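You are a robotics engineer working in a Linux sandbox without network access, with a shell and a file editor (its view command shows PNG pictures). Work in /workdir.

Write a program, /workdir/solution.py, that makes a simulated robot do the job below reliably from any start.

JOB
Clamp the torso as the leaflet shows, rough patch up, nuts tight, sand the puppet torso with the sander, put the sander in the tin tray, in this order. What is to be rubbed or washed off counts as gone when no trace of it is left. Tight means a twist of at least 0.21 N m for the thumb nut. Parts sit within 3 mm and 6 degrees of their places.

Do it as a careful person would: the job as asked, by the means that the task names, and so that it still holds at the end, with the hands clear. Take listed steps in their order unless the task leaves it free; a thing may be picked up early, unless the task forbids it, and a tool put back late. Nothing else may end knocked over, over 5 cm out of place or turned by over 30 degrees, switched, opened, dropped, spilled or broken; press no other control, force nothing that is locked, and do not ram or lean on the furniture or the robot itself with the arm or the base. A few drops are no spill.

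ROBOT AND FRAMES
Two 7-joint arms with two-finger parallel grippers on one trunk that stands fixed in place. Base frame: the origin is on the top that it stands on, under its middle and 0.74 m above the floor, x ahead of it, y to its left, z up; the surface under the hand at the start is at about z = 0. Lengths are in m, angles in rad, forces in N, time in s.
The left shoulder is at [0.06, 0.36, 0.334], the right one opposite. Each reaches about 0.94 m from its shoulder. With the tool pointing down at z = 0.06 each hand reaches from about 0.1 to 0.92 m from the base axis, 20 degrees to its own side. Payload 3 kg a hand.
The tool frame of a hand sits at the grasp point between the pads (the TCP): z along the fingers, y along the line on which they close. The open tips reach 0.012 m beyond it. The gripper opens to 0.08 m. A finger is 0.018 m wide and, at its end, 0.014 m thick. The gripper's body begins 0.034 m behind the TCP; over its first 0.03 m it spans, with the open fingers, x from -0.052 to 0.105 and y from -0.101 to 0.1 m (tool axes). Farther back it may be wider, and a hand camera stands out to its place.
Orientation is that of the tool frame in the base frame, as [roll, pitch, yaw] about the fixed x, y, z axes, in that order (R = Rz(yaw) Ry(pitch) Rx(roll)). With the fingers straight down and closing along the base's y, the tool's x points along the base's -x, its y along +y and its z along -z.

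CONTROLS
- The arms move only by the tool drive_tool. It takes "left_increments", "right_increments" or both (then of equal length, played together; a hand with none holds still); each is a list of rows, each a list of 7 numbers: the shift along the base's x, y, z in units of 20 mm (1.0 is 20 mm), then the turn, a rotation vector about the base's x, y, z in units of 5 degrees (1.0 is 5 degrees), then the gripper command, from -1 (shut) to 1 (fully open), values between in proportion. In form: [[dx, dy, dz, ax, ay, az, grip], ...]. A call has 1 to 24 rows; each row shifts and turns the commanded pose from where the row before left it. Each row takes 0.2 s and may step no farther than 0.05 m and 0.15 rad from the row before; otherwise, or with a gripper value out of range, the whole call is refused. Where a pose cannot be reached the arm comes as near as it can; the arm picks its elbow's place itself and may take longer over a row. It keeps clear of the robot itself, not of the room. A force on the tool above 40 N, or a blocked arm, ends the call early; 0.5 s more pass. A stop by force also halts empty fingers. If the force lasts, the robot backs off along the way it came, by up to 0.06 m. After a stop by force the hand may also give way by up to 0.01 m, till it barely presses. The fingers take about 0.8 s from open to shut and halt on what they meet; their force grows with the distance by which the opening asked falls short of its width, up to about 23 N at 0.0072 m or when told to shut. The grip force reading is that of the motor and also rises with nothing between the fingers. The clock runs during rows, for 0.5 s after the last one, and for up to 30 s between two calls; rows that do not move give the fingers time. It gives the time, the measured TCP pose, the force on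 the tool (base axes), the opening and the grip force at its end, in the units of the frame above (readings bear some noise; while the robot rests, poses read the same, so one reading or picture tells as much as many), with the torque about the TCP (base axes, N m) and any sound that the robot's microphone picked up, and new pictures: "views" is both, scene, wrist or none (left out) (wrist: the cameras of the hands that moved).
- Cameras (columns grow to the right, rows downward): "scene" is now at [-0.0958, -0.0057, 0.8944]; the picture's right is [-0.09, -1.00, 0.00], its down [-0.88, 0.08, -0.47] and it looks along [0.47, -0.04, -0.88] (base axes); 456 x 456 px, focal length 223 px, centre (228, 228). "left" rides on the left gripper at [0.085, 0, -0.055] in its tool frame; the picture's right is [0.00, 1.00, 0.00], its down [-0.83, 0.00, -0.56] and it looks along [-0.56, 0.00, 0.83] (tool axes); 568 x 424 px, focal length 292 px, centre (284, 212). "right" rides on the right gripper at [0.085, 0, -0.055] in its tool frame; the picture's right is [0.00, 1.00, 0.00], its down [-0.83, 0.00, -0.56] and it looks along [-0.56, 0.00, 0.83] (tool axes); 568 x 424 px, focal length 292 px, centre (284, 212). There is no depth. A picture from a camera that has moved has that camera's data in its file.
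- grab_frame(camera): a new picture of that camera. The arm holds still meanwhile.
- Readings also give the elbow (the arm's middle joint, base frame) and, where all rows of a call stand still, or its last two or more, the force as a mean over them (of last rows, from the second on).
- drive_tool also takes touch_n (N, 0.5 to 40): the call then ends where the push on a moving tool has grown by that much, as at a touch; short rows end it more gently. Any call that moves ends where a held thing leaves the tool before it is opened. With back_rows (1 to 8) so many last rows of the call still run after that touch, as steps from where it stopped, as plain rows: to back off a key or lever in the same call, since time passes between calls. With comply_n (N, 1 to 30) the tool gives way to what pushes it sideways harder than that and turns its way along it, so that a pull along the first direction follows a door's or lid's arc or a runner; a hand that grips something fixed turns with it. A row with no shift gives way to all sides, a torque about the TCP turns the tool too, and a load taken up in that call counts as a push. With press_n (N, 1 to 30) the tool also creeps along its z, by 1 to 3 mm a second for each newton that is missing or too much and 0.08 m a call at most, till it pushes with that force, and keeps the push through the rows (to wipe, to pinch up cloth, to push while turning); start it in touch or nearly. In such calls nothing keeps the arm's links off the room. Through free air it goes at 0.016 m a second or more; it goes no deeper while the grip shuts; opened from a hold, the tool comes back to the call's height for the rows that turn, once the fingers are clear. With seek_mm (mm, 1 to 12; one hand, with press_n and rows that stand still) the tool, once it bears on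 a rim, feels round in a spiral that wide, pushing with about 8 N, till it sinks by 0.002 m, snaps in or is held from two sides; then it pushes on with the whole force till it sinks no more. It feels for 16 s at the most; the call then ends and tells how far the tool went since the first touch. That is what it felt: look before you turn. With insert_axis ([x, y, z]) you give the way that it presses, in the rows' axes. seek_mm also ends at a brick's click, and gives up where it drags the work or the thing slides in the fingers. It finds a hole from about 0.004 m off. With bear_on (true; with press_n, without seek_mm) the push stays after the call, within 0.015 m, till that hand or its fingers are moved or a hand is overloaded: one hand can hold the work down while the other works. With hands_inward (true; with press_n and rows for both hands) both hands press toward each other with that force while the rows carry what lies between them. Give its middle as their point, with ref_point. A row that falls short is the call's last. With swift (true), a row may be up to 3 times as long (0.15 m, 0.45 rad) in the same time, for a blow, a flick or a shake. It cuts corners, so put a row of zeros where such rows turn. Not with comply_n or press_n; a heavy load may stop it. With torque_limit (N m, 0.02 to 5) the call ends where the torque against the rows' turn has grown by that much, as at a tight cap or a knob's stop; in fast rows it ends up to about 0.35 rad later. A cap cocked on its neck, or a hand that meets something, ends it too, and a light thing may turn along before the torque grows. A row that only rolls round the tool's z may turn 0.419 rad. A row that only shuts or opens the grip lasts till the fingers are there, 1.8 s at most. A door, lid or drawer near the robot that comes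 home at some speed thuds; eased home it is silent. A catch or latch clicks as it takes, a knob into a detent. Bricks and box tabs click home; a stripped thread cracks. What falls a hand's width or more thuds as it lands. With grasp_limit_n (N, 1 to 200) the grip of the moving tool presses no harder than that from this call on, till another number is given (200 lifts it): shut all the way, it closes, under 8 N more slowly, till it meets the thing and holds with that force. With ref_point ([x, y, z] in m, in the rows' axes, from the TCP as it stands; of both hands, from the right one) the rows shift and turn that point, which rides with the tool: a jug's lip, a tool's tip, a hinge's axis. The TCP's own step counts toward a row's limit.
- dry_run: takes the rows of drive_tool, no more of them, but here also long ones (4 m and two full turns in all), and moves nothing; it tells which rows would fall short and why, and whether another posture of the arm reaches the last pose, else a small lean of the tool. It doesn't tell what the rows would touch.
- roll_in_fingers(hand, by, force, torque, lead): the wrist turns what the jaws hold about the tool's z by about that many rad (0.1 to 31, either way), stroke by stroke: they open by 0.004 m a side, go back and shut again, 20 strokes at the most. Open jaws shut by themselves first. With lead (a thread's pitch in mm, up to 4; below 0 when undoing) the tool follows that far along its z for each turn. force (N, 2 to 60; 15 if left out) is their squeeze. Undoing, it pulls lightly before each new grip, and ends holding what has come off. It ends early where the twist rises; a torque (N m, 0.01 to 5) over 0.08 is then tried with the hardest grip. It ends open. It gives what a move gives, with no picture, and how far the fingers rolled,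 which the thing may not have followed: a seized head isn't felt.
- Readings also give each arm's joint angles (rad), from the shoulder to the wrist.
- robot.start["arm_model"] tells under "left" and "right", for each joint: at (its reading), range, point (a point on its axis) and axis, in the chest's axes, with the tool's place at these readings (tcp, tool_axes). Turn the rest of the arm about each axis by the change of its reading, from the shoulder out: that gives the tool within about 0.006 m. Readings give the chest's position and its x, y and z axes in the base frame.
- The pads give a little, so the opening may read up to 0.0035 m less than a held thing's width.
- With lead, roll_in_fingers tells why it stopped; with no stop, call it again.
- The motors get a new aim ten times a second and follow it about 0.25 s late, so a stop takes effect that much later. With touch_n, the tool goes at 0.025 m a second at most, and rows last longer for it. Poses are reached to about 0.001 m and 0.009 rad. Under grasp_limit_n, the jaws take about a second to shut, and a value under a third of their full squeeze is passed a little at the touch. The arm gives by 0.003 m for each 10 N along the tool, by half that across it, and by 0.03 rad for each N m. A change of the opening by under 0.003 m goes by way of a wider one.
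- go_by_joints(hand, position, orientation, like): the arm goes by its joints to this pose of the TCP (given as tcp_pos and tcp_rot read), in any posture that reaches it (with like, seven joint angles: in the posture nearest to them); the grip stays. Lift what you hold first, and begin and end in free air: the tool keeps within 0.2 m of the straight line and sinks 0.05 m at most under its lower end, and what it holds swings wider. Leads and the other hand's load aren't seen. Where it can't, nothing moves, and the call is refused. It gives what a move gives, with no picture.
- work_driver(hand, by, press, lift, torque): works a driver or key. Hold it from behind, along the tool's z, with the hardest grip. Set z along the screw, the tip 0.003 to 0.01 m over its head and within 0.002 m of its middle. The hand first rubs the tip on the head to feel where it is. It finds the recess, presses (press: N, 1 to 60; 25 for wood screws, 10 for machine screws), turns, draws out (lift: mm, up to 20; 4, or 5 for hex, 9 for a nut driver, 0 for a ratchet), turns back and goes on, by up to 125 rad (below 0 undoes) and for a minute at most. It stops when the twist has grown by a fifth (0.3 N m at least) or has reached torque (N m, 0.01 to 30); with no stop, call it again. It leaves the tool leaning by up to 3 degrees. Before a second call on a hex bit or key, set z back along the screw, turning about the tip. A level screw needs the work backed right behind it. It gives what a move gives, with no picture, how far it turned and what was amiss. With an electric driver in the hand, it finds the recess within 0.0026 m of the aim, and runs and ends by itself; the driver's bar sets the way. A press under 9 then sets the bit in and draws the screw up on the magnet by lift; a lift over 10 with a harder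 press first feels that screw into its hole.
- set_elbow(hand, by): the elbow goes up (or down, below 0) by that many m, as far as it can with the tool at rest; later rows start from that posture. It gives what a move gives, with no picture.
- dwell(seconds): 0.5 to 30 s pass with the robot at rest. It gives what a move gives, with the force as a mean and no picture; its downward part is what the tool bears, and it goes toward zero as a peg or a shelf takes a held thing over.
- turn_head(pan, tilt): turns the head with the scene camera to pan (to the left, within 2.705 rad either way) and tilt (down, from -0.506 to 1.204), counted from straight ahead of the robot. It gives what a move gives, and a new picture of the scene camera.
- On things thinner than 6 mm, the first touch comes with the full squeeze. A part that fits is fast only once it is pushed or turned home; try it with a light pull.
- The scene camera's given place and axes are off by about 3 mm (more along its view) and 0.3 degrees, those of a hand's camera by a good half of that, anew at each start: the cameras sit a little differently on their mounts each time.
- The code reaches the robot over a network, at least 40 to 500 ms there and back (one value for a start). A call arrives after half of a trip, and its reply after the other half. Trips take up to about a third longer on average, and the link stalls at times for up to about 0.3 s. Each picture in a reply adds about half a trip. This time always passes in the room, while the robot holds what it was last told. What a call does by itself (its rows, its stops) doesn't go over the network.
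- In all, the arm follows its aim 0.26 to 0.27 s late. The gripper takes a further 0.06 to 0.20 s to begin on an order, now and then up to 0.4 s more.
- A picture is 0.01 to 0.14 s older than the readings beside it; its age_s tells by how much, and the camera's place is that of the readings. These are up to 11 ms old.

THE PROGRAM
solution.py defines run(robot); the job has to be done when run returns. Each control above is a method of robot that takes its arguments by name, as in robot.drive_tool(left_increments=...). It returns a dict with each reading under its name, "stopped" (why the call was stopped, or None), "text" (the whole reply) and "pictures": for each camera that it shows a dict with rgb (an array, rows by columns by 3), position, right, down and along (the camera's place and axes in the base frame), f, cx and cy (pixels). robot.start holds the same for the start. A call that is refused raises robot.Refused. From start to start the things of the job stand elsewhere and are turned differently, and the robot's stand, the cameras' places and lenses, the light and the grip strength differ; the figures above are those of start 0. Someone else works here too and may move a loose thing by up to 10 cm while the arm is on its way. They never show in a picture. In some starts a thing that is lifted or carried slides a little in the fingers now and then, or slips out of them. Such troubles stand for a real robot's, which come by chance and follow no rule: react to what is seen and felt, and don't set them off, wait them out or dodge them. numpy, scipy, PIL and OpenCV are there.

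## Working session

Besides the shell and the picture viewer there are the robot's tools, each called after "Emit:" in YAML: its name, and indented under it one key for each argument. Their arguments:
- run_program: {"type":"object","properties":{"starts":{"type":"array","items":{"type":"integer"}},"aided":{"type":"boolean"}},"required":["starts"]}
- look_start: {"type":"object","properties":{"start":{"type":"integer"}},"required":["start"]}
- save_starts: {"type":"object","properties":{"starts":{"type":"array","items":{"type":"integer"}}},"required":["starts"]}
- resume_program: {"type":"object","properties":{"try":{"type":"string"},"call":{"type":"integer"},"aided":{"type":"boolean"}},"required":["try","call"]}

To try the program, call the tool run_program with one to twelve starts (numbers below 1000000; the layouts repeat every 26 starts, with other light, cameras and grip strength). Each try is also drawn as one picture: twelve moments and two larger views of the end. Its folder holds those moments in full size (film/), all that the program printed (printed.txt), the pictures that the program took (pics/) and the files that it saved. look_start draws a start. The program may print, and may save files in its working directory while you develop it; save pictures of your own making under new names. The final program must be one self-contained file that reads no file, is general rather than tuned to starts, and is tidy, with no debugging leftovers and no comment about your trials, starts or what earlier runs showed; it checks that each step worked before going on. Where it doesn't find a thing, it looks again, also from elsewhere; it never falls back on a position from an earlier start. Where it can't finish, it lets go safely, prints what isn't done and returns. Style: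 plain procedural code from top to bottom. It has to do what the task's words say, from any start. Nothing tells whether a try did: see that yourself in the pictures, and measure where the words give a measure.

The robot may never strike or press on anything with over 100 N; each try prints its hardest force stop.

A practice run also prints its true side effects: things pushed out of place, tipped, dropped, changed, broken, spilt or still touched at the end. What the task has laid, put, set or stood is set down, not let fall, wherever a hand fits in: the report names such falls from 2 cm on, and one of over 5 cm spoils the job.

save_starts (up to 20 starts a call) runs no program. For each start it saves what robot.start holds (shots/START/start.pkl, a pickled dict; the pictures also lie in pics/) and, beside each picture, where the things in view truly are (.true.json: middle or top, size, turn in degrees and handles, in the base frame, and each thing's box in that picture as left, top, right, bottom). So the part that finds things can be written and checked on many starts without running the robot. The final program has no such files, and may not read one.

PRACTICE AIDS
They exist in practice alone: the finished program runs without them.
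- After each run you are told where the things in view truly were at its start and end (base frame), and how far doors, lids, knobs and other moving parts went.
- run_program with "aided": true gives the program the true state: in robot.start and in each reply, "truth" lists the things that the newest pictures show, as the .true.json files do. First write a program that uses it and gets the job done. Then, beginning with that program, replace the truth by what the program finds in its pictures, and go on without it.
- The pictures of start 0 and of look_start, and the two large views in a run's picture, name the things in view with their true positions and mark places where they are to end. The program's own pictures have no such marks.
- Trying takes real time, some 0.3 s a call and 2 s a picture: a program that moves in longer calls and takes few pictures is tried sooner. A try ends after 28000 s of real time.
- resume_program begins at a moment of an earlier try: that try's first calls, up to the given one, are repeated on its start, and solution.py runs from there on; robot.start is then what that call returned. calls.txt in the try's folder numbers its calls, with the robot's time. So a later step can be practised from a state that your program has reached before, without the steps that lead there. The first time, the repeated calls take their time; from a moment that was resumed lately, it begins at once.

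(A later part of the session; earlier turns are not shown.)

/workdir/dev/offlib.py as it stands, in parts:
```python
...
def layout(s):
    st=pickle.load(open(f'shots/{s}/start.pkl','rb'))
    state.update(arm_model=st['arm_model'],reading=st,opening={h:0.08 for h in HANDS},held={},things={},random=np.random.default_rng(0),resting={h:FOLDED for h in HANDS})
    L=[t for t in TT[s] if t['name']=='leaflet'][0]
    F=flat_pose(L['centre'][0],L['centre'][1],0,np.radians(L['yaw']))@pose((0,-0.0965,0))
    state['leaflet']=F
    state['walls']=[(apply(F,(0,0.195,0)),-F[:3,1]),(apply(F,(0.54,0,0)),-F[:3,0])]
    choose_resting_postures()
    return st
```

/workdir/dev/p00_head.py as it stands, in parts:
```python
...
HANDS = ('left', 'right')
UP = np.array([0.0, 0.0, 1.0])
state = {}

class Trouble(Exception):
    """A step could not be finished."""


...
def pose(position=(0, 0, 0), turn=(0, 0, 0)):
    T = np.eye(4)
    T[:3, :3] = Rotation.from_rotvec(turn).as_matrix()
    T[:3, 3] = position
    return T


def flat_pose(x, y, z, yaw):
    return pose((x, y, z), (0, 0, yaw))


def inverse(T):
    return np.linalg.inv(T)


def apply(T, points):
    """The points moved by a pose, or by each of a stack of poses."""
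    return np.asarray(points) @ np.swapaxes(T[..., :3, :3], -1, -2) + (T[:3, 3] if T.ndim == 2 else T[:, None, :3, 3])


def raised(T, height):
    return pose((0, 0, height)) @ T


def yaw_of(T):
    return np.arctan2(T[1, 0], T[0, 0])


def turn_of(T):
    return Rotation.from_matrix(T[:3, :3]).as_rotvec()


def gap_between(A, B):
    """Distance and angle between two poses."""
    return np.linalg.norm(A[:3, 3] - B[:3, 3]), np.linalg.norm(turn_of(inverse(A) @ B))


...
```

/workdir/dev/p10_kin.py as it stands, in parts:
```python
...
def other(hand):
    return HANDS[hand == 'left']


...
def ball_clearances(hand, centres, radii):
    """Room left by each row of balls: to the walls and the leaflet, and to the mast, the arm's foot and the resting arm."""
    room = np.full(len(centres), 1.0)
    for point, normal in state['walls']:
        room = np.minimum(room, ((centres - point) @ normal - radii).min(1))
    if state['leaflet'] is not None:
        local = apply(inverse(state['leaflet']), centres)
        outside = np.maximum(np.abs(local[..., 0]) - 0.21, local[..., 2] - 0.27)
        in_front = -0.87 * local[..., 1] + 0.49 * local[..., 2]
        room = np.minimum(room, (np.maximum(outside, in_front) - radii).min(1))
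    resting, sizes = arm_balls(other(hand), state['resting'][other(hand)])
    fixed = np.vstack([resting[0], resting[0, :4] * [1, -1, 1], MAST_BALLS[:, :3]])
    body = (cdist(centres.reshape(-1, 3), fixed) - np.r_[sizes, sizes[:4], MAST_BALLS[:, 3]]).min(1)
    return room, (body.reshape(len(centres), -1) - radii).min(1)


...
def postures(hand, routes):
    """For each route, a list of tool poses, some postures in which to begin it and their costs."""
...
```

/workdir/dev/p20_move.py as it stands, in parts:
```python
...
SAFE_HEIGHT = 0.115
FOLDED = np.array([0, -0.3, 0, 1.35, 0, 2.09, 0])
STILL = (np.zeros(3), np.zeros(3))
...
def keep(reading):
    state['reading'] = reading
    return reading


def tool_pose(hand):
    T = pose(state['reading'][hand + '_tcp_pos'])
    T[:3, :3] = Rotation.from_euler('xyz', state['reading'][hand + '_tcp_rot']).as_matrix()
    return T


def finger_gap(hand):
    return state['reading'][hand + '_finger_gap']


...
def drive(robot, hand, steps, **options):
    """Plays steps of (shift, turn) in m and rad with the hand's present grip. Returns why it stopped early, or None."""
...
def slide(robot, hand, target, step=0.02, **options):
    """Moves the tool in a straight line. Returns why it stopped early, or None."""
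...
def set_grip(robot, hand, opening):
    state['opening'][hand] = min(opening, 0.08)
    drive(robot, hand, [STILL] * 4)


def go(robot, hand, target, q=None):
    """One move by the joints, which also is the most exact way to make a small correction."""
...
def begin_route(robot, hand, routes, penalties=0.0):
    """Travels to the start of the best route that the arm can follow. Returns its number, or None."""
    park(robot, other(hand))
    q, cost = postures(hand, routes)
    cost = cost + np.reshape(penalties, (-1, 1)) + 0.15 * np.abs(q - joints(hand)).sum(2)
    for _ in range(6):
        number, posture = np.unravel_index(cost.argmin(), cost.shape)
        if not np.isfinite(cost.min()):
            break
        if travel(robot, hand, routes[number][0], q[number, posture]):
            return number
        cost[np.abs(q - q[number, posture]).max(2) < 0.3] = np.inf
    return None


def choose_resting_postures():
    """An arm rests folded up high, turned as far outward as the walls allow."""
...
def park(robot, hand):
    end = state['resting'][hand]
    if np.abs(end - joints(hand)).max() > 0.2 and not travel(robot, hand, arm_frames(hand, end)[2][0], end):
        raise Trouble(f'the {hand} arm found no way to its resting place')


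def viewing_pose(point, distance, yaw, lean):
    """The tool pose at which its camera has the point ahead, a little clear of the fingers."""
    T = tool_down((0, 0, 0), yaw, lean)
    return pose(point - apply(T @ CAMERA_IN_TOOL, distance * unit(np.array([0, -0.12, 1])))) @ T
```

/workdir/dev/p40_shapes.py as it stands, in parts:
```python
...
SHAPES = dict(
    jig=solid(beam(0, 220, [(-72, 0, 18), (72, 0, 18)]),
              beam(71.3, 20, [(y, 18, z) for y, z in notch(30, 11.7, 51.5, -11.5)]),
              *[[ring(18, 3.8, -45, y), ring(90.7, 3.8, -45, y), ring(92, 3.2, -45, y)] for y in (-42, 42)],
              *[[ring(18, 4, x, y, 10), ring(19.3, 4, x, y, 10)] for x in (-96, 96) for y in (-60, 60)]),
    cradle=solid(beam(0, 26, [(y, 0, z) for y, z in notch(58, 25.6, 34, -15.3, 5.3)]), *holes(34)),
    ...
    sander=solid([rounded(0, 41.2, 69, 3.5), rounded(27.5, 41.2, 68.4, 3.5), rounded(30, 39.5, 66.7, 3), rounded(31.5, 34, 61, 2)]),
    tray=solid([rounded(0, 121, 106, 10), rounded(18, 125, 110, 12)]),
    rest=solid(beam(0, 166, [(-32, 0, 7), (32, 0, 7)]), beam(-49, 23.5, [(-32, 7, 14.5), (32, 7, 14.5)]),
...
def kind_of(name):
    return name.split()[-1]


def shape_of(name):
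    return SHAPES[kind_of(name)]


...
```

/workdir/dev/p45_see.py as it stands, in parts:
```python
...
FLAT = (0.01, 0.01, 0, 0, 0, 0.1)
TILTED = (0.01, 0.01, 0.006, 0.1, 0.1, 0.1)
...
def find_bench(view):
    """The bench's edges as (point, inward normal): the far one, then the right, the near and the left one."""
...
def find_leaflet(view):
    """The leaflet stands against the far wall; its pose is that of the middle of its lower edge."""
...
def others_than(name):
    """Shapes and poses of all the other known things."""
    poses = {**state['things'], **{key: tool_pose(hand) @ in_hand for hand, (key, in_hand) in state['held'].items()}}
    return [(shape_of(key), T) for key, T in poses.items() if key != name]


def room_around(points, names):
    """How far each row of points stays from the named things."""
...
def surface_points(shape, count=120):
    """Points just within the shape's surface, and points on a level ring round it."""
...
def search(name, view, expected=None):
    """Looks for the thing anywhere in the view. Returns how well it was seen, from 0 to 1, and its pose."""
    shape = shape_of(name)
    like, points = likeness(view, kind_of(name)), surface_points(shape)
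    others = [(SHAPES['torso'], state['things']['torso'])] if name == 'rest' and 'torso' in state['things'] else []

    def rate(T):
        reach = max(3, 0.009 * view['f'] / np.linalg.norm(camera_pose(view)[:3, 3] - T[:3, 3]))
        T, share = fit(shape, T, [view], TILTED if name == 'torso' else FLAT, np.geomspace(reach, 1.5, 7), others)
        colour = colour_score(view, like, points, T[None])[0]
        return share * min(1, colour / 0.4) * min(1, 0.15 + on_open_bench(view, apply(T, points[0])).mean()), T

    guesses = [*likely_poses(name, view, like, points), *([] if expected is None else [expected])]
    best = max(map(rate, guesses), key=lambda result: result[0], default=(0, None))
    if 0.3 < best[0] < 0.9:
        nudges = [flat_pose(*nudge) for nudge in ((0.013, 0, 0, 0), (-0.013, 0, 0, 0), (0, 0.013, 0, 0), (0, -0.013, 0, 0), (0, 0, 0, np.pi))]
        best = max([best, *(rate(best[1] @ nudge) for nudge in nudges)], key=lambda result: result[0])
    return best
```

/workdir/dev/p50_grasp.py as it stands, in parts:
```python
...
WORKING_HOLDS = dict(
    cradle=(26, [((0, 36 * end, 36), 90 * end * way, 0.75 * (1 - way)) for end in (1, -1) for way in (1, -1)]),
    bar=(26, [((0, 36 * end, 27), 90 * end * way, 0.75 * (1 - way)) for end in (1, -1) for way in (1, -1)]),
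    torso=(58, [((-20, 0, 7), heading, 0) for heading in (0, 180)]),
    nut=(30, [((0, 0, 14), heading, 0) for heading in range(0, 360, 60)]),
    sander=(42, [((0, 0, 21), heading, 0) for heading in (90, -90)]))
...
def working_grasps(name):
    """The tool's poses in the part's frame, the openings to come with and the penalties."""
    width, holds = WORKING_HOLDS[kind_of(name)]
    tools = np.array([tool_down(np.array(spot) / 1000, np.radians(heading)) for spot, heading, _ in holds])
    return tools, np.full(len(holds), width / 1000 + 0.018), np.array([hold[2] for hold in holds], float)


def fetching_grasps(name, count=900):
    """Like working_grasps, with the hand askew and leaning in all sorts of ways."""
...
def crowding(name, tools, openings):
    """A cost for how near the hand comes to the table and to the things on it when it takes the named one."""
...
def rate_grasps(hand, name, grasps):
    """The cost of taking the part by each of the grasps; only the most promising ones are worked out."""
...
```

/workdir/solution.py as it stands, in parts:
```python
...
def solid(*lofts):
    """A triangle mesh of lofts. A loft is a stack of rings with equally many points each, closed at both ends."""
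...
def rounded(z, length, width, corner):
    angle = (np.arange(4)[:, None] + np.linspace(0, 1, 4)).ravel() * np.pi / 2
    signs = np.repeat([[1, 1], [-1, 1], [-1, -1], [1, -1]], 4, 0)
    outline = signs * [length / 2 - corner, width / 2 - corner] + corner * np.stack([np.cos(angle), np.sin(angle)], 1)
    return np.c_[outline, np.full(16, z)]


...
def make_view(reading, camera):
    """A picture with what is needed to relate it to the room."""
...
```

```bash
cd /workdir && grep -v "^\[" runs/021_start0/printed.txt | cut -c1-330 | tail -11; python3 - <<'EOF'
s=open('dev/p40_shapes.py').read()
s=s.replace("tray=solid([rounded(0, 121, 106, 10), rounded(18, 125, 110, 12)]),","tray=solid([rounded(0, 118, 103, 9), rounded(18, 123, 108, 10.5)]),")
open('dev/p40_shapes.py','w').write(s)
s=open('dev/p00_head.py').read()
s=s.replace('''class Trouble(Exception):
    """A step could not be finished."""''','''class Setback(Exception):
    """Something went wrong with a step."""''')
open('dev/p00_head.py','w').write(s)
s=open('dev/p10_kin.py').read()
s=s.replace("in state['walls']:","in state['edges'][:2]:")
open('dev/p10_kin.py','w').write(s)
s=open('dev/p20_move.py').read()
s=s.replace("Trouble","Setback")
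s=s.replace('''    state['reading'] = reading
    return reading
''','''    """Takes in the robot's reply, and notices if a held thing is gone."""
    state['reading'] = reading
    for hand, (name, _) in list(state['held'].items()):
        if finger_gap(hand) < 0.012:
            del state['held'][hand]
            state['last places'][name] = tool_pose(hand)[:3, 3]
            raise Setback(f'the {name} slipped out of the fingers')
    return reading
''')
open('dev/p20_move.py','w').write(s)
s=open('dev/p45_see.py').read()
s=s.replace("""    others = [(SHAPES['torso'], state['things']['torso'])] if name == 'rest' and 'torso' in state['things'] else []
""","""    others = [(shape_of(key), tool_pose(hand) @ in_hand) for hand, (key, in_hand) in state['held'].items()]
    if name == 'rest' and 'torso' in state['things']:
        others.append((SHAPES['torso'], state['things']['torso']))
""")
open('dev/p45_see.py','w').write(s)
s=open('dev/p50_grasp.py').read()
s+='''

def carrying_route(name, goal, grasp):
    """Tool poses from a safe height down to where the part is at the goal."""
    lowest = apply(goal, shape_of(name)['vertices'])[:, 2].min()
    return [raised(goal @ grasp, max(0.03, SAFE_HEIGHT + 0.005 - lowest)), goal @ grasp]


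def rate_goals(hand, name, tools, goals):
    """For each grasp, the cost of bringing the part to the easiest of the goals."""
    routes = [carrying_route(name, goal, tool) for tool in tools for goal in goals]
    return postures(hand, routes)[1].reshape(len(tools), -1).min(1)


def best_grasp(name, grasps, goal_lists=()):
    """The cheapest grasp with which one goal of each list is reached: (cost, hand, tool in the part's frame, opening)."""
    choices = []
    for hand in HANDS:
        cost = rate_grasps(hand, name, grasps)
        for goals, most in zip(goal_lists, (np.inf, 3.0)):
            fit_ones = np.isfinite(cost)
            if fit_ones.any():
                cost[fit_ones] += np.minimum(most, rate_goals(hand, name, grasps[0][fit_ones], goals))
        choices.append((cost.min(), hand, grasps[0][cost.argmin()], grasps[1][cost.argmin()]))
    return min(choices, key=lambda choice: choice[0])


def squared_up(name, tool):
    """The tool's pose in the part's frame once the jaws have centred the part and turned it flat to their pads."""
    sides = working_grasps(name)[0][:, :3, 1]
    side = sides[(sides @ tool[:3, 1]).argmax()]
    turn = Rotation.align_vectors([side], [tool[:3, 1]])[0].as_rotvec()
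    return pose(tool[:3, 3] - side * (side @ tool[:3, 3]), turn) @ pose(turn=turn_of(tool))
'''
open('dev/p50_grasp.py','w').write(s)
EOF
cat > dev/p60_look.py <<'EOF'


# ---------------------------------------------------------------- looking round

# Places over the bench to look down on: x and y in the leaflet's frame, and the camera's distance.
VIEWPOINTS = np.array([(0, -0.25, 0.42), (-0.33, -0.17, 0.42), (0.28, -0.2, 0.42), (0.1, -0.42, 0.32), (-0.2, -0.42, 0.32),
                       (0.14, -0.13, 0.32), (-0.14, -0.13, 0.32), (0.38, -0.02, 0.32), (0.38, -0.35, 0.32),
                       (-0.42, 0.02, 0.32), (-0.46, -0.35, 0.32)])
SEEN, CLEARLY_SEEN = 0.6, 0.75
SYMMETRY = dict(cradle=2, bar=2, torso=1, nut=6, sander=2, tray=2)


def look(robot, camera):
    keep(robot.dwell(seconds=0.5))
    return make_view(robot.grab_frame(camera=camera), camera)


def look_down_on(robot, point, distance, hands=HANDS, facing=None, lean=0.4):
    """A view of the point from whichever hand can get above it, or None."""
    turns = np.arange(-6, 6) * np.pi / 6
    penalties = np.abs(np.sin(turns)) if facing is None else 4 * np.abs(turns)
    yaws = turns + (yaw_of(state['leaflet']) + np.pi / 2 if facing is None else facing)
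    routes = [[viewing_pose(point, distance, yaw, lean)] for yaw in yaws]
    for hand in sorted(state['held'] or hands, key=lambda hand: postures(hand, routes)[1].min() + (hand != state['working'])):
        if begin_route(robot, hand, routes, penalties) is not None:
            return look(robot, hand)
    return None


def survey_room(robot):
    """Finds the bench, the walls along its far and right edges, and the leaflet."""
    view = make_view(robot.start, 'scene')
    for pan, tilt in ((0, 1.1), (-0.4, 1.0), (0.4, 1.0), (0, 0.8)):
        state['edges'] = find_bench(view)
        state['leaflet'] = find_leaflet(view) if state['edges'] else None
        if state['leaflet'] is not None:
            return
        view = make_view(keep(robot.turn_head(pan=pan, tilt=tilt)), 'scene')
    raise Setback('the bench with the leaflet was not found')


def find(robot, names):
    """Looks over the bench from one place after another till the named things are found."""
    points = apply(state['leaflet'], VIEWPOINTS * [1, 1, 0])
    stops = list(zip(points, VIEWPOINTS[:, 2]))
    if len(names) == 1 and names[0] in state['last places']:
        last = state['last places'][names[0]] * [1, 1, 0]
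        stops = [(last, 0.36), *sorted(stops, key=lambda stop: np.linalg.norm(stop[0] - last))]
    views, scores = [], dict.fromkeys(names, 0.0)
    for number, stop in enumerate(stops):
        views.append(look_down_on(robot, *stop))
        if len(names) > 1 and number < 2:
            continue
        for name in names:
            for view in views:
                score, T = search(name, view) if view and scores[name] < 0.9 else (0, None)
                if score > max(SEEN, scores[name]):
                    scores[name], state['things'][name] = score, T
        views = []
        if min(score for name, score in scores.items() if name != 'rest') > (CLEARLY_SEEN if number < 4 else SEEN):
            return
    raise Setback('not found: ' + ', '.join(name for name in names if name not in state['things']))


def forget(name):
    state['last places'][name] = state['things'].pop(name)[:3, 3]


def calibrate(robot, hand):
    """Works out from three views of the jig how the hand's camera sits on its mount."""
    jig, facing = state['things']['jig'], yaw_of(state['leaflet']) + np.pi / 2
    views = [look_down_on(robot, apply(jig, (-0.01, 0, 0.03)), 0.25, [hand], facing + turn, lean)
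             for turn, lean in ((-1.0, 0.15), (0, 0.3), (1.0, 0.15))]
    views = [view for view in views if view]
    if views:
        jig, share = fit(SHAPES['jig'], jig, views, FLAT, others=others_than('jig'), camera_freedom=[0.002] * 3 + [0.004] * 3)
        if share > SEEN:
            state['things']['jig'] = jig
            state['calibrated'].add(hand)


def equivalents(name, T):
    """The poses in which the part looks the same."""
    count = SYMMETRY[kind_of(name)]
    return [T @ flat_pose(0, 0, 0, 2 * np.pi * k / count) for k in range(count)]


def is_near(A, B, distance, angle):
    return np.all(np.array(gap_between(A, B)) < (distance, angle))


def look_again(name, view):
    """Finds the thing anew in a view from close by. Returns whether it is about where it was."""
    expected = state['things'][name]
    score, T = search(name, view, expected)
    if score < 0.5:
        forget(name)
        return False
    state['things'][name] = min(equivalents(name, T), key=lambda T: gap_between(T, expected)[1])
    return is_near(state['things'][name], expected, 0.012, 0.2)


def measure_load(hand, view):
    """Finds how the held part sits in the fingers."""
    name, in_hand = state['held'][hand]
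    shape, freedom = shape_of(name), (0.003, 0.003, 0.003, 0.05, 0.05, 0.05)
    T, share = fit(shape, view['tool'] @ in_hand, [view], freedom)
    if share < CLEARLY_SEEN:
        slides = [pose((x, 0, z), (0, turn, 0)) for x in (-0.005, 0, 0.005) for z in (0, 0.005) for turn in (-0.2, 0, 0.2)]
        T, share = max((fit(shape, view['tool'] @ slid @ in_hand, [view], freedom) for slid in slides), key=lambda result: result[1])
    if share < 0.5:
        raise Setback(f'the {name} is not seen in the fingers as it should be')
    if kind_of(name) != 'nut' or not is_near(T, view['tool'] @ in_hand, 0.0025, 0.12):
        state['held'][hand] = name, inverse(view['tool']) @ T
EOF
cat > dev/p70_handle.py <<'EOF'


# ---------------------------------------------------------------- taking things and putting them down

def load_pose(hand):
    return tool_pose(hand) @ state['held'][hand][1]


def rise(robot, hand, height):
    """Lifts the tool straight up to that height."""
    aim = state['aim'][hand]
    if aim[2, 3] < height and slide(robot, hand, raised(aim, height - aim[2, 3])):
        keep(robot.dwell(seconds=1.0))
        raise Setback(f'the {hand} hand was stopped on its way up')


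def pick_up(robot, hand, name, grasp, opening):
    """Grips the part and lifts it. Returns False if it turns out to lie elsewhere."""
    target = state['things'][name] @ grasp
    if begin_route(robot, hand, [[raised(target, SAFE_HEIGHT + 0.02), target]]) is None:
        raise Setback(f'the {hand} arm found no way to the {name}')
    set_grip(robot, hand, opening)
    far = look(robot, hand)
    if not look_again(name, far):
        return False
    T, freedom = state['things'][name], TILTED if name == 'torso' else FLAT
    go(robot, hand, raised(T @ grasp, 0.045))
    near = look(robot, hand)
    now, share = fit(shape_of(name), T, [near], freedom)
    if share < SEEN or not is_near(now, T, 0.005, 0.12):
        rise(robot, hand, target[2, 3] + SAFE_HEIGHT)
        return False
    T = state['things'][name] = fit(shape_of(name), now, [far, near], freedom, (3, 2, 1.5))[0]
    if slide(robot, hand, T @ grasp, 0.005, touch_n=6) and not is_near(tool_pose(hand), T @ grasp, 0.003, 0.1):
        raise Setback(f'the hand met something on its way down to the {name}')
    go(robot, hand, T @ grasp)
    set_grip(robot, hand, 0)
    if abs(finger_gap(hand) - WORKING_HOLDS[kind_of(name)][0] / 1000) > 0.008:
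        raise Setback(f'the fingers did not close on the {name}')
    state['held'][hand] = name, inverse(squared_up(name, inverse(state['things'].pop(name)) @ tool_pose(hand)))
    rise(robot, hand, tool_pose(hand)[2, 3] + SAFE_HEIGHT + 0.005)
    measure_load(hand, look(robot, hand))
    return True


def take(robot, name, *goal_lists):
    """Takes the part so that it can be brought to its goals, fetching it out of a tight spot first. Returns the hand."""
    fetched = 0
    for _ in range(10):
        if name not in state['things']:
            find(robot, [name])
        choice = working = best_grasp(name, working_grasps(name), goal_lists)
        if working[0] > 4 + 3 * fetched:
            fetching = best_grasp(name, fetching_grasps(name))
            choice = fetching if fetching[0] + 2 + 3 * fetched < working[0] else working
        cost, hand, grasp, opening = choice
        if not np.isfinite(cost):
            forget(name)
            raise Setback(f'no hand can take the {name} where it lies')
        if choice is working and name != 'sander' and hand not in state['calibrated']:
            calibrate(robot, hand)
        if pick_up(robot, hand, name, grasp, opening):
            if choice is working:
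                return hand
            set_aside(robot, hand, goal_lists)
            fetched += 1
    raise Setback(f'the {name} could not be taken')


def carry(robot, hand, goals, penalties=0.0):
    """Brings the held part over the easiest of the goals. Returns that goal."""
    name, in_hand = state['held'][hand]
    number = begin_route(robot, hand, [carrying_route(name, goal, inverse(in_hand)) for goal in goals], penalties)
    if number is None:
        raise Setback(f'the {hand} arm found no way to bring the {name}')
    return goals[number]


def bring_to(robot, hand, T):
    """Puts the held part at the pose, through free air close by."""
    if not go(robot, hand, T @ inverse(load_pose(hand)) @ state['aim'][hand]):
        keep(robot.dwell(seconds=1.0))
        raise Setback(f'the {hand} hand could not get into place')


def lower(robot, hand, drop, force=4):
    """Lowers the tool gently till it has sunk by drop or bears on something. Returns how far it sank."""
    start = state['aim'][hand]
    slide(robot, hand, raised(start, -drop), 0.003, touch_n=force)
    return start[2, 3] - tool_pose(hand)[2, 3]


def let_go(robot, hand):
    """Opens the fingers a little and lifts the hand clear."""
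    name = state['held'][hand][0]
    state['things'][name] = load_pose(hand)
    del state['held'][hand]
    set_grip(robot, hand, finger_gap(hand) + 0.014)
    rise(robot, hand, max(tool_pose(hand)[2, 3] + 0.06, SAFE_HEIGHT + 0.025))


def set_down(robot, hand, goal):
    """Sets the part, which hangs over the goal, down on it."""
    bring_to(robot, hand, raised(goal, 0.012))
    if lower(robot, hand, 0.018, 3) < 0.006:
        raise Setback('the place to set it down is not free')
    let_go(robot, hand)


def free_places(hand, count=400):
    """Poses on the open bench for the held part, the roomiest near the middle first."""
    name, in_hand = state['held'][hand]
    shape = shape_of(name)
    places = state['random'].uniform([0.25, -0.35, -np.pi], [0.62, 0.4, np.pi], (count, 3))
    poses = np.array([flat_pose(x, y, -shape['vertices'][:, 2].min(), yaw) for x, y, yaw in places])
    points = apply(poses, surface_points(shape)[0])
    room = np.minimum(room_around(points * [1, 1, 0], state['things']), ball_clearances(hand, points, 0.01)[1])
    room = np.minimum(room, -apply(inverse(state['leaflet']), points)[..., 1].max(1))
    for point, normal in state['edges']:
        room = np.minimum(room, ((points - point) @ normal).min(1) - 0.03)
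    cost = (crowding(name, poses @ inverse(in_hand), np.full(count, finger_gap(hand) + 0.014))
            - 40 * np.minimum(room, 0.05) + 4 * np.linalg.norm(places[:, :2] - [0.45, 0], axis=1))
    return [poses[i] for i in np.argsort(cost) if room[i] > 0.015 and np.isfinite(cost[i])][:40]


def set_aside(robot, hand, goal_lists=()):
    """Sets the held part down on a free place from which it can well be taken again."""
    name, in_hand = state['held'][hand]
    places = free_places(hand)
    if not places:
        raise Setback(f'there is no free place for the {name}')
    cost = postures(hand, [carrying_route(name, place, inverse(in_hand)) for place in places])[1].min(1) + np.arange(len(places)) / 20
    best = np.argsort(cost)[:8]
    for i in best:
        state['things'][name] = places[i]
        cost[i] += min(20, best_grasp(name, working_grasps(name), goal_lists[:1])[0])
        del state['things'][name]
    place = carry(robot, hand, [places[i] for i in best], cost[best])
    measure_load(hand, look(robot, hand))
    set_down(robot, hand, place)


def clear_hands(robot):
    """Brings the hands up and sets down what they hold."""
    for hand in HANDS:
        state['aim'][hand] = tool_pose(hand)
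        if hand not in state['held'] and state['opening'][hand] == 0:
            set_grip(robot, hand, finger_gap(hand) + 0.014)
        rise(robot, hand, SAFE_HEIGHT + 0.03)
        if hand in state['held']:
            set_aside(robot, hand)
EOF
cat > dev/p80_job.py <<'EOF'


# ---------------------------------------------------------------- the steps of the job

# Where the parts belong in the jig's frame.
PLACES = {'cradle': (-0.045, 0, 0.018), 'torso': (0.0047, 0, 0.052), 'bar': (-0.045, 0, 0.0525),
          'first nut': (-0.045, -0.042, 0.0785), 'second nut': (-0.045, 0.042, 0.0785)}
STUD_TOP = 0.092
THREAD_PITCH_MM = 1.25
TIGHTENING_TORQUE = 0.32
CHEST = (0.025, 0, 0.0234)


def place_of(name):
    return state['things']['jig'] @ pose(PLACES[name])


def line_up(robot, hand, goal, height):
    """Holds the part exactly that high over its goal on the jig, judging both from the same picture."""
    on_jig = inverse(state['things']['jig']) @ goal
    for number in range(7):
        view = look(robot, hand)
        measure_load(hand, view)
        jig, share = fit(SHAPES['jig'], state['things']['jig'], [view], FLAT, (4, 3, 2, 1.5), others_than('jig'))
        if share > SEEN:
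            state['things']['jig'] = jig
        wanted = raised(state['things']['jig'] @ on_jig, height)
        if is_near(load_pose(hand), wanted, 0.0003 + 0.0001 * number, 0.005 + 0.002 * number):
            return
        bring_to(robot, hand, wanted)
    raise Setback('the part could not be lined up with the jig')


def check_place(name, view):
    """Makes sure that the part sits at its place on the jig."""
    T, share = fit(shape_of(name), state['things'][name], [view], (0.003, 0.003, 0.003, 0.05, 0.05, 0.05), others=others_than(name))
    if share < 0.5:
        forget(name)
        raise Setback(f'the {name} is not seen on the jig')
    state['things'][name] = T
    if not any(is_near(T, goal, 0.0025, 0.08) for goal in equivalents(name, place_of(name))):
        raise Setback(f'the {name} does not sit at its place')


def put_on_jig(robot, name):
    """Lays the torso in the cradle, or slides the cradle or the bar down the studs."""
    hand = take(robot, name, equivalents(name, place_of(name)))
    goal = carry(robot, hand, equivalents(name, place_of(name)))
    height = 0.025 if name == 'torso' else STUD_TOP + 0.004 - PLACES[name][2]
    for _ in range(4):
        line_up(robot, hand, goal, height)
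        start = tool_pose(hand)[2, 3]
        seat = start - height if name == 'torso' else max(start - height, STUD_TOP - 0.034 + 0.0015)
        end = seat - (0 if name == 'cradle' else 0.003)
        while tool_pose(hand)[2, 3] > seat + 0.0015 and lower(robot, hand, tool_pose(hand)[2, 3] - end) > 0.001:
            pass
        if tool_pose(hand)[2, 3] < seat + 0.003:
            let_go(robot, hand)
            state['things'][name] = goal
            check_place(name, look(robot, hand))
            return
        rise(robot, hand, start + 0.003)
    raise Setback(f'the {name} does not go down to its place')


def nut_goals(name):
    return [raised(place_of(name), 0.01) @ flat_pose(0, 0, 0, yaw) for yaw in np.arange(12) * np.pi / 6]


def start_nut(robot, name):
    """Sets the nut on its stud and screws it down till it is tight."""
    hand = take(robot, name, nut_goals(name))
    goal = carry(robot, hand, nut_goals(name))
    for _ in range(3):
        line_up(robot, hand, goal, STUD_TOP + 0.003 - goal[2, 3])
        drive(robot, hand, [STILL] * 4, press_n=5, seek_mm=3)
        if load_pose(hand)[2, 3] < STUD_TOP - 0.0035:
            break
        rise(robot, hand, tool_pose(hand)[2, 3] + 0.008)
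    else:
        raise Setback(f'the {name} does not go onto its stud')
    drive(robot, hand, [(np.zeros(3), -0.15 * UP)] * 8, press_n=3, torque_limit=0.15)
    state['things'][name] = load_pose(hand)
    del state['held'][hand]
    turn_tight(robot, hand, name)


def turn_tight(robot, hand, name):
    """Turns the nut between the fingers till the twist is reached with the nut down on the bar."""
    for _ in range(6):
        reading = keep(robot.roll_in_fingers(hand=hand, by=20, lead=THREAD_PITCH_MM, torque=TIGHTENING_TORQUE))
        state['aim'][hand], state['opening'][hand] = tool_pose(hand), 0.05
        if 'rose to the torque' in reading['text']:
            break
    else:
        raise Setback(f'the {name} does not get tight')
    state['things'][name] = place_of(name)
    rise(robot, hand, SAFE_HEIGHT + 0.025)


def retighten(robot, name):
    state['things'][name] = place_of(name)
    cost, hand, grasp, opening = best_grasp(name, working_grasps(name))
    target = place_of(name) @ grasp
    if begin_route(robot, hand, [[raised(target, 0.05), target]]) is None:
        raise Setback(f'the {hand} arm found no way to the {name}')
    set_grip(robot, hand, opening)
    go(robot, hand, raised(target, 0.02))
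    lower(robot, hand, 0.02)
    turn_tight(robot, hand, name)


def sanding_goals():
    return [place_of('torso') @ flat_pose(*CHEST, yaw) for yaw in (np.pi / 2, -np.pi / 2)]


def tray_goals():
    return [state['things']['tray'] @ flat_pose(0, 0, 0.004, yaw) for yaw in np.arange(12) * np.pi / 6]


def sand(robot):
    hand = take(robot, 'sander', sanding_goals(), tray_goals())
    goal = carry(robot, hand, sanding_goals())
    stroke = 0.0075 * place_of('torso')[:3, 0]
    for _ in range(4):
        measure_load(hand, look(robot, hand))
        bring_to(robot, hand, raised(goal, 0.006))
        lower(robot, hand, 0.012, 2)
        drive(robot, hand, [STILL] * 2, press_n=6)
        drive(robot, hand, [(way * stroke, np.zeros(3)) for way in (1, 1, -1, -1, -1, -1, 1, 1) * 3], press_n=6)
        rise(robot, hand, tool_pose(hand)[2, 3] + 0.07)
    look(robot, hand)


def put_sander_away(robot):
    if 'tray' not in state['things']:
        find(robot, ['tray'])
    for hand, (name, in_hand) in list(state['held'].items()):
        if rate_goals(hand, name, [inverse(in_hand)], tray_goals())[0] > 8:
            set_aside(robot, hand, [tray_goals()])
    hand = next(iter(state['held'])) if state['held'] else take(robot, 'sander', tray_goals())
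    for _ in range(4):
        goal = carry(robot, hand, tray_goals())
        view = look(robot, hand)
        measure_load(hand, view)
        if look_again('tray', view):
            set_down(robot, hand, min(tray_goals(), key=lambda T: gap_between(T, goal)[1]))
            look(robot, hand)
            return
        if 'tray' not in state['things']:
            find(robot, ['tray'])
    raise Setback('the tray is not found under the sander')


def find_everything(robot):
    survey_room(robot)
    choose_resting_postures()
    find(robot, ['jig', 'cradle', 'bar', 'sander', 'tray', 'torso', 'rest', 'first nut', 'second nut'])


def park_both(robot):
    for hand in HANDS:
        park(robot, hand)


STEPS = [('find the things', find_everything),
         ('put the cradle on the studs', put_on_jig, 'cradle'),
         ('lay the torso in the cradle', put_on_jig, 'torso'),
         ('put the bar over the torso', put_on_jig, 'bar'),
         ('screw on the first nut', start_nut, 'first nut'),
         ('screw on the second nut', start_nut, 'second nut'),
         ('tighten the first nut', retighten, 'first nut'),
         ('tighten the second nut', retighten, 'second nut'),
         ('sand the rough patch', sand),
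         ('put the sander in the tray', put_sander_away),
         ('take the hands clear', park_both)]


def carry_out(robot, title, step, *arguments):
    """Does one step, trying again after a setback. Returns whether it is done."""
    for attempt in range(6):
        try:
            if attempt:
                clear_hands(robot)
            step(robot, *arguments)
            return True
        except (Setback, robot.Refused) as setback:
            print(f'Setback in "{title}": {setback}')
    return False


def run(robot):
    state.update({'arm_model': robot.start['arm_model'], 'reading': robot.start, 'edges': None, 'leaflet': None,
                  'things': {}, 'held': {}, 'last places': {}, 'calibrated': set(), 'working': 'left',
                  'opening': dict.fromkeys(HANDS, 0.08), 'resting': dict.fromkeys(HANDS, FOLDED),
                  'camera_error': dict.fromkeys((*HANDS, 'scene'), np.eye(4)), 'random': np.random.default_rng(0)})
    state['aim'] = {hand: tool_pose(hand) for hand in HANDS}
    for number, step in enumerate(STEPS):
        if not carry_out(robot, *step):
            carry_out(robot, 'let go safely', clear_hands)
            print('Not done: ' + '; '.join(title for title, *_ in STEPS[number:]))
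            return
    print('The torso is clamped and sanded, and the sander is in the tray.')
EOF
python3 - <<'EOF'
s=open('/workdir/dev/p20_move.py').read()
s=s.replace("    park(robot, other(hand))\n    q, cost = postures(hand, routes)\n","    q, cost = postures(hand, routes)\n    if np.isfinite(cost.min()):\n        park(robot, other(hand))\n        state['working'] = hand\n")
open('/workdir/dev/p20_move.py','w').write(s)
EOF
cat > dev/log.py <<'EOF'


# ---- development logging
import pickle, time, traceback, builtins
np.set_printoptions(precision=1, suppress=True, linewidth=200)
LOG = open('log.txt', 'w'); CALLS = [0]; NV = [0]; SETBACKS = []
def log(*a):
    builtins.print(f'[{CALLS[0]}]', *a, file=LOG, flush=True)
def print(*a):
    log('PRINT', *a); builtins.print(f'[{CALLS[0]}]', *a)
def show(T): return f'{T[:3,3]*1000} r{np.degrees(turn_of(T))}'
def truth_of(r):
    t = r.get('truth') or []
    return t['things'] if isinstance(t, dict) else t
class Spy:
    def __init__(self, robot): self.robot = robot; self.start = robot.start; self.Refused = robot.Refused
    def __getattr__(self, name):
        def call(**kw):
            CALLS[0] += 1
            try: r = getattr(self.robot, name)(**kw)
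            except self.Refused as e:
                log('REFUSED', name, e); raise
            if name == 'grab_frame':
                NV[0] += 1; c = kw['camera']
                pickle.dump({'pic': r['pictures'][c], 'truth': r.get('truth'), 'r': {k: v for k, v in state['reading'].items() if k not in ('pictures', 'text', 'truth')},
                             'hand': c, 'state': {k: state[k] for k in ('things', 'held', 'camera_error', 'edges', 'leaflet')}}, open(f'v{NV[0]:03d}.pkl', 'wb'))
                state['truth'] = truth_of(r); log(f'v{NV[0]:03d}', c)
            else:
                h = kw.get('hand') or ('left' if 'left_increments' in kw else 'right' if 'right_increments' in kw else None)
                t = r['text'].split('\n'); i = [k for k, l in enumerate(t) if l.startswith('head pan')]
                extra = ' / '.join(l for l in t[i[0] + 1:] if 'mean force' not in l)[:260] if i else ''
                opts = {k: v for k, v in kw.items() if k in ('touch_n', 'press_n', 'seek_mm', 'by', 'torque', 'torque_limit', 'comply_n')}
                if h: log(' ', name[:5], h[0], opts or '', np.array(r[h + '_tcp_pos']) * 1000, 'F', np.array(r[h + '_force']), 'gap', round(r[h + '_finger_gap'] * 1000, 1), extra)
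                elif extra.strip(): log(' ', name, extra)
            return r
        return call
def wrap(name, describe):
    f = globals()[name]
    def g(*a, **k):
        r = f(*a, **k); log(name, describe(r, *a, **k)); return r
    globals()[name] = g
TRUE = {'cradle': 'waist cradle', 'bar': 'clamp bar', 'torso': 'puppet torso', 'nut': 'thumb nut', 'sander': 'sander', 'tray': 'tin tray', 'rest': 'torso rest'}
def versus(name, T):
    L = [t for t in state.get('truth') or [] if t['name'] == TRUE.get(kind_of(name))]
    if T is None or not L: return ''
    c = apply(T, (shape_of(name)['vertices'].min(0) + shape_of(name)['vertices'].max(0)) / 2)
    t = min(L, key=lambda t: np.linalg.norm(t['centre'] - c))
    return f"err {(c - t['centre']) * 1000} yaw {np.degrees(yaw_of(T)):.0f}/{t['yaw']} tilt {np.degrees(np.arccos(min(1, T[2, 2]))):.0f}/{t['tilt']}"
_search = search
def search(name, view, expected=None):
    r = _search(name, view, expected)
    if r[0] > 0.4 or expected is not None: log('search', name, round(float(r[0]), 2), '' if r[1] is None else show(r[1]), versus(name, r[1]) if expected is not None else '')
    return r
_fit = fit; SH = [0]
def fit(*a, **k):
    r = _fit(*a, **k); SH[0] = round(float(r[1]), 2); return r
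_ml = measure_load
def measure_load(hand, view):
    name, H = state['held'][hand]; _ml(hand, view); H2 = state['held'][hand][1]
    log('load', name, SH[0], 'moved', show(H2 @ inverse(H)), versus(name, load_pose(hand)))
wrap('best_grasp', lambda r, name, g, *a: f'{name} n={len(g[0])} cost {r[0]:.1f} {r[1]}')
wrap('calibrate', lambda r, robot, hand: f"{hand} {SH[0]} jig {show(state['things']['jig'])} cam {show(state['camera_error'][hand])}")
_cp = check_place
def check_place(name, view):
    try: _cp(name, view)
    finally:
        if name in state['things']: log('check', name, SH[0], show(inverse(state['things']['jig']) @ state['things'][name]), versus(name, state['things'][name]))
_co = carry_out
def carry_out(robot, title, step, *a):
    log('=====', title, 't', state['reading']['time_s'], 'cpu', round(time.process_time()))
    pickle.dump({k: v for k, v in state.items() if k != 'reading'}, open(f'state{CALLS[0]}.pk', 'wb'))
    return _co(robot, title, step, *a)
_run = run
def run(robot):
    try: _run(Spy(robot))
    except Exception: print(traceback.format_exc())
EOF
cat > build.sh <<'EOF'
#!/bin/bash
cd /workdir; if [ "$1" = final ]; then cat dev/p[0-9]*.py > solution.py; else cat dev/p[0-9]*.py dev/log.py "$@" > solution.py; fi; python3 -m py_compile solution.py && wc -l solution.py
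EOF
chmod +x build.sh; ./build.sh; sed -i "s/state\['walls'\]=/state['edges']=/; s/held={},things={},/held={},things={},working='left',/" dev/offlib.py
```

```text
True
t=148.2 p=[0.3149, -0.0041, 0.0995] F=[0.9, 0.4, 0.7] T=[-0.08, -0.05, 0.04] gap=0.0311 q7=1.618 stopped in row 4 (left hand): it sank and bears again, or is held from two sides; the commanded pose is now the measured one
t=150.0 p=[0.3146, -0.0036, 0.0993] F=[-0.9, 5.0, 3.6] T=[0.06, -0.04, 0.02] gap=0.0311 q7=0.766 
t=151.8 p=[0.3149, -0.003, 0.0992] F=[0.2, 4.0, 0.9] T=[0.04, -0.05, 0.05] gap=0.0311 q7=-0.079 
t=153.5 p=[0.3155, -0.003, 0.099] F=[1.7, 3.7, 3.5] T=[0.02, -0.02, 0.04] gap=0.0311 q7=-0.929 
t=155.4 p=[0.316, -0.0035, 0.0988] F=[3.3, 3.7, 2.1] T=[-0.02, -0.01, -0.02] gap=0.0311 q7=-1.773 
t=157.2 p=[0.3161, -0.004, 0.0984] F=[1.5, 0.9, 1.8] T=[-0.04, 0.03, -0.01] gap=0.0311 q7=-2.623 
t=158.2 p=[0.3161, -0.004, 0.0984] F=[3.3, 0.1, 0.3] T=[-0.02, 0.05, 0.01] gap=0.0311 q7=-2.623 stopped in row 2 (left hand): the force on the tool changed by as much as was asked; the commanded pose now lies on the row's line, as far along as the tool got
t=223.3 p=[0.3155, -0.0032, 0.0946] F=[-0.9, -0.6, -0.1] T=[-0.01, 0.03, -0.01] gap=0.0481 q7=-3.447 fingers rolled: 16.93 / strokes: 6
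t=287.4 p=[0.3153, -0.0038, 0.0927] F=[0.5, 0.2, -0.9] T=[0.01, 0.0, 0.01] gap=0.0481 q7=-3.356 fingers rolled: 15.708 / strokes: 6
t=312.3 p=[0.3153, -0.0034, 0.0924] F=[-0.5, 0.4, 0.2] T=[-0.01, 0.0, -0.01] gap=0.0481 q7=-0.585 fingers rolled: 0.785 / strokes: 2 / stopped: the twist at the wrist rose to the torque asked for
1427 solution.py
```

Emit:
run_program:
  starts: [0]
  aided: true

```text
start 0: the program ran to its end; ended at 210 s after 139 calls; force stops 0; side effects: jig nut1 is still touched; picture: runs/023_start0/film.png
truly, at the start (base frame, m): waist cradle middle [0.262, 0.109, 0.017], turned -71.0 degrees; puppet torso middle [0.419, 0.271, 0.031], turned -96.0 degrees; clamp bar middle [0.151, -0.12, 0.013], turned 132.0 degrees; thumb nut middle [0.195, 0.037, 0.009], turned -43.0 degrees; thumb nut middle [0.197, -0.289, 0.009], turned 11.0 degrees; sander middle [0.24, -0.214, 0.016], turned 145.0 degrees; jig tray top [0.386, -0.406, 0.004], turned -67.0 degrees; leaflet middle [0.623, -0.128, 0.133], turned -98.0 degrees; tin tray middle [0.386, -0.406, 0.009], turned -67.0 degrees; torso rest middle [0.419, 0.272, 0.014], turned -96.0 degrees
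truly, at the end (base frame, m): puppet torso middle [0.349, -0.06, 0.052], turned -99.0 degrees; clamp bar middle [0.358, -0.01, 0.065], turned 81.0 degrees; thumb nut middle [0.195, 0.037, 0.009], turned -43.0 degrees; thumb nut middle [0.195, -0.289, 0.138], turned 11.0 degrees; sander middle [0.24, -0.214, 0.016], turned 145.0 degrees; jig tray top [0.386, -0.406, 0.004], turned -67.0 degrees; tin tray middle [0.386, -0.406, 0.009], turned -67.0 degrees
[137] Setback in "screw on the first nut": there is no free place for the first nut
[138] Setback in "screw on the first nut": there is no free place for the first nut
[139] Setback in "screw on the first nut": there is no free place for the first nut
[139] Setback in "screw on the first nut": there is no free place for the first nut
[139] Setback in "screw on the first nut": there is no free place for the first nut
[139] Setback in "screw on the first nut": there is no free place for the first nut
[139] Setback in "let go safely": there is no free place for the first nut
[139] Setback in "let go safely": there is no free place for the first nut
[139] Setback in "let go safely": there is no free place for the first nut
[139] Setback in "let go safely": there is no free place for the first nut
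[139] Setback in "let go safely": there is no free place for the first nut
[139] Setback in "let go safely": there is no free place for the first nut
[139] Not done: screw on the first nut; screw on the second nut; tighten the first nut; tighten the second nut; sand the rough patch; put the sander in the tray; take the hands clear
```

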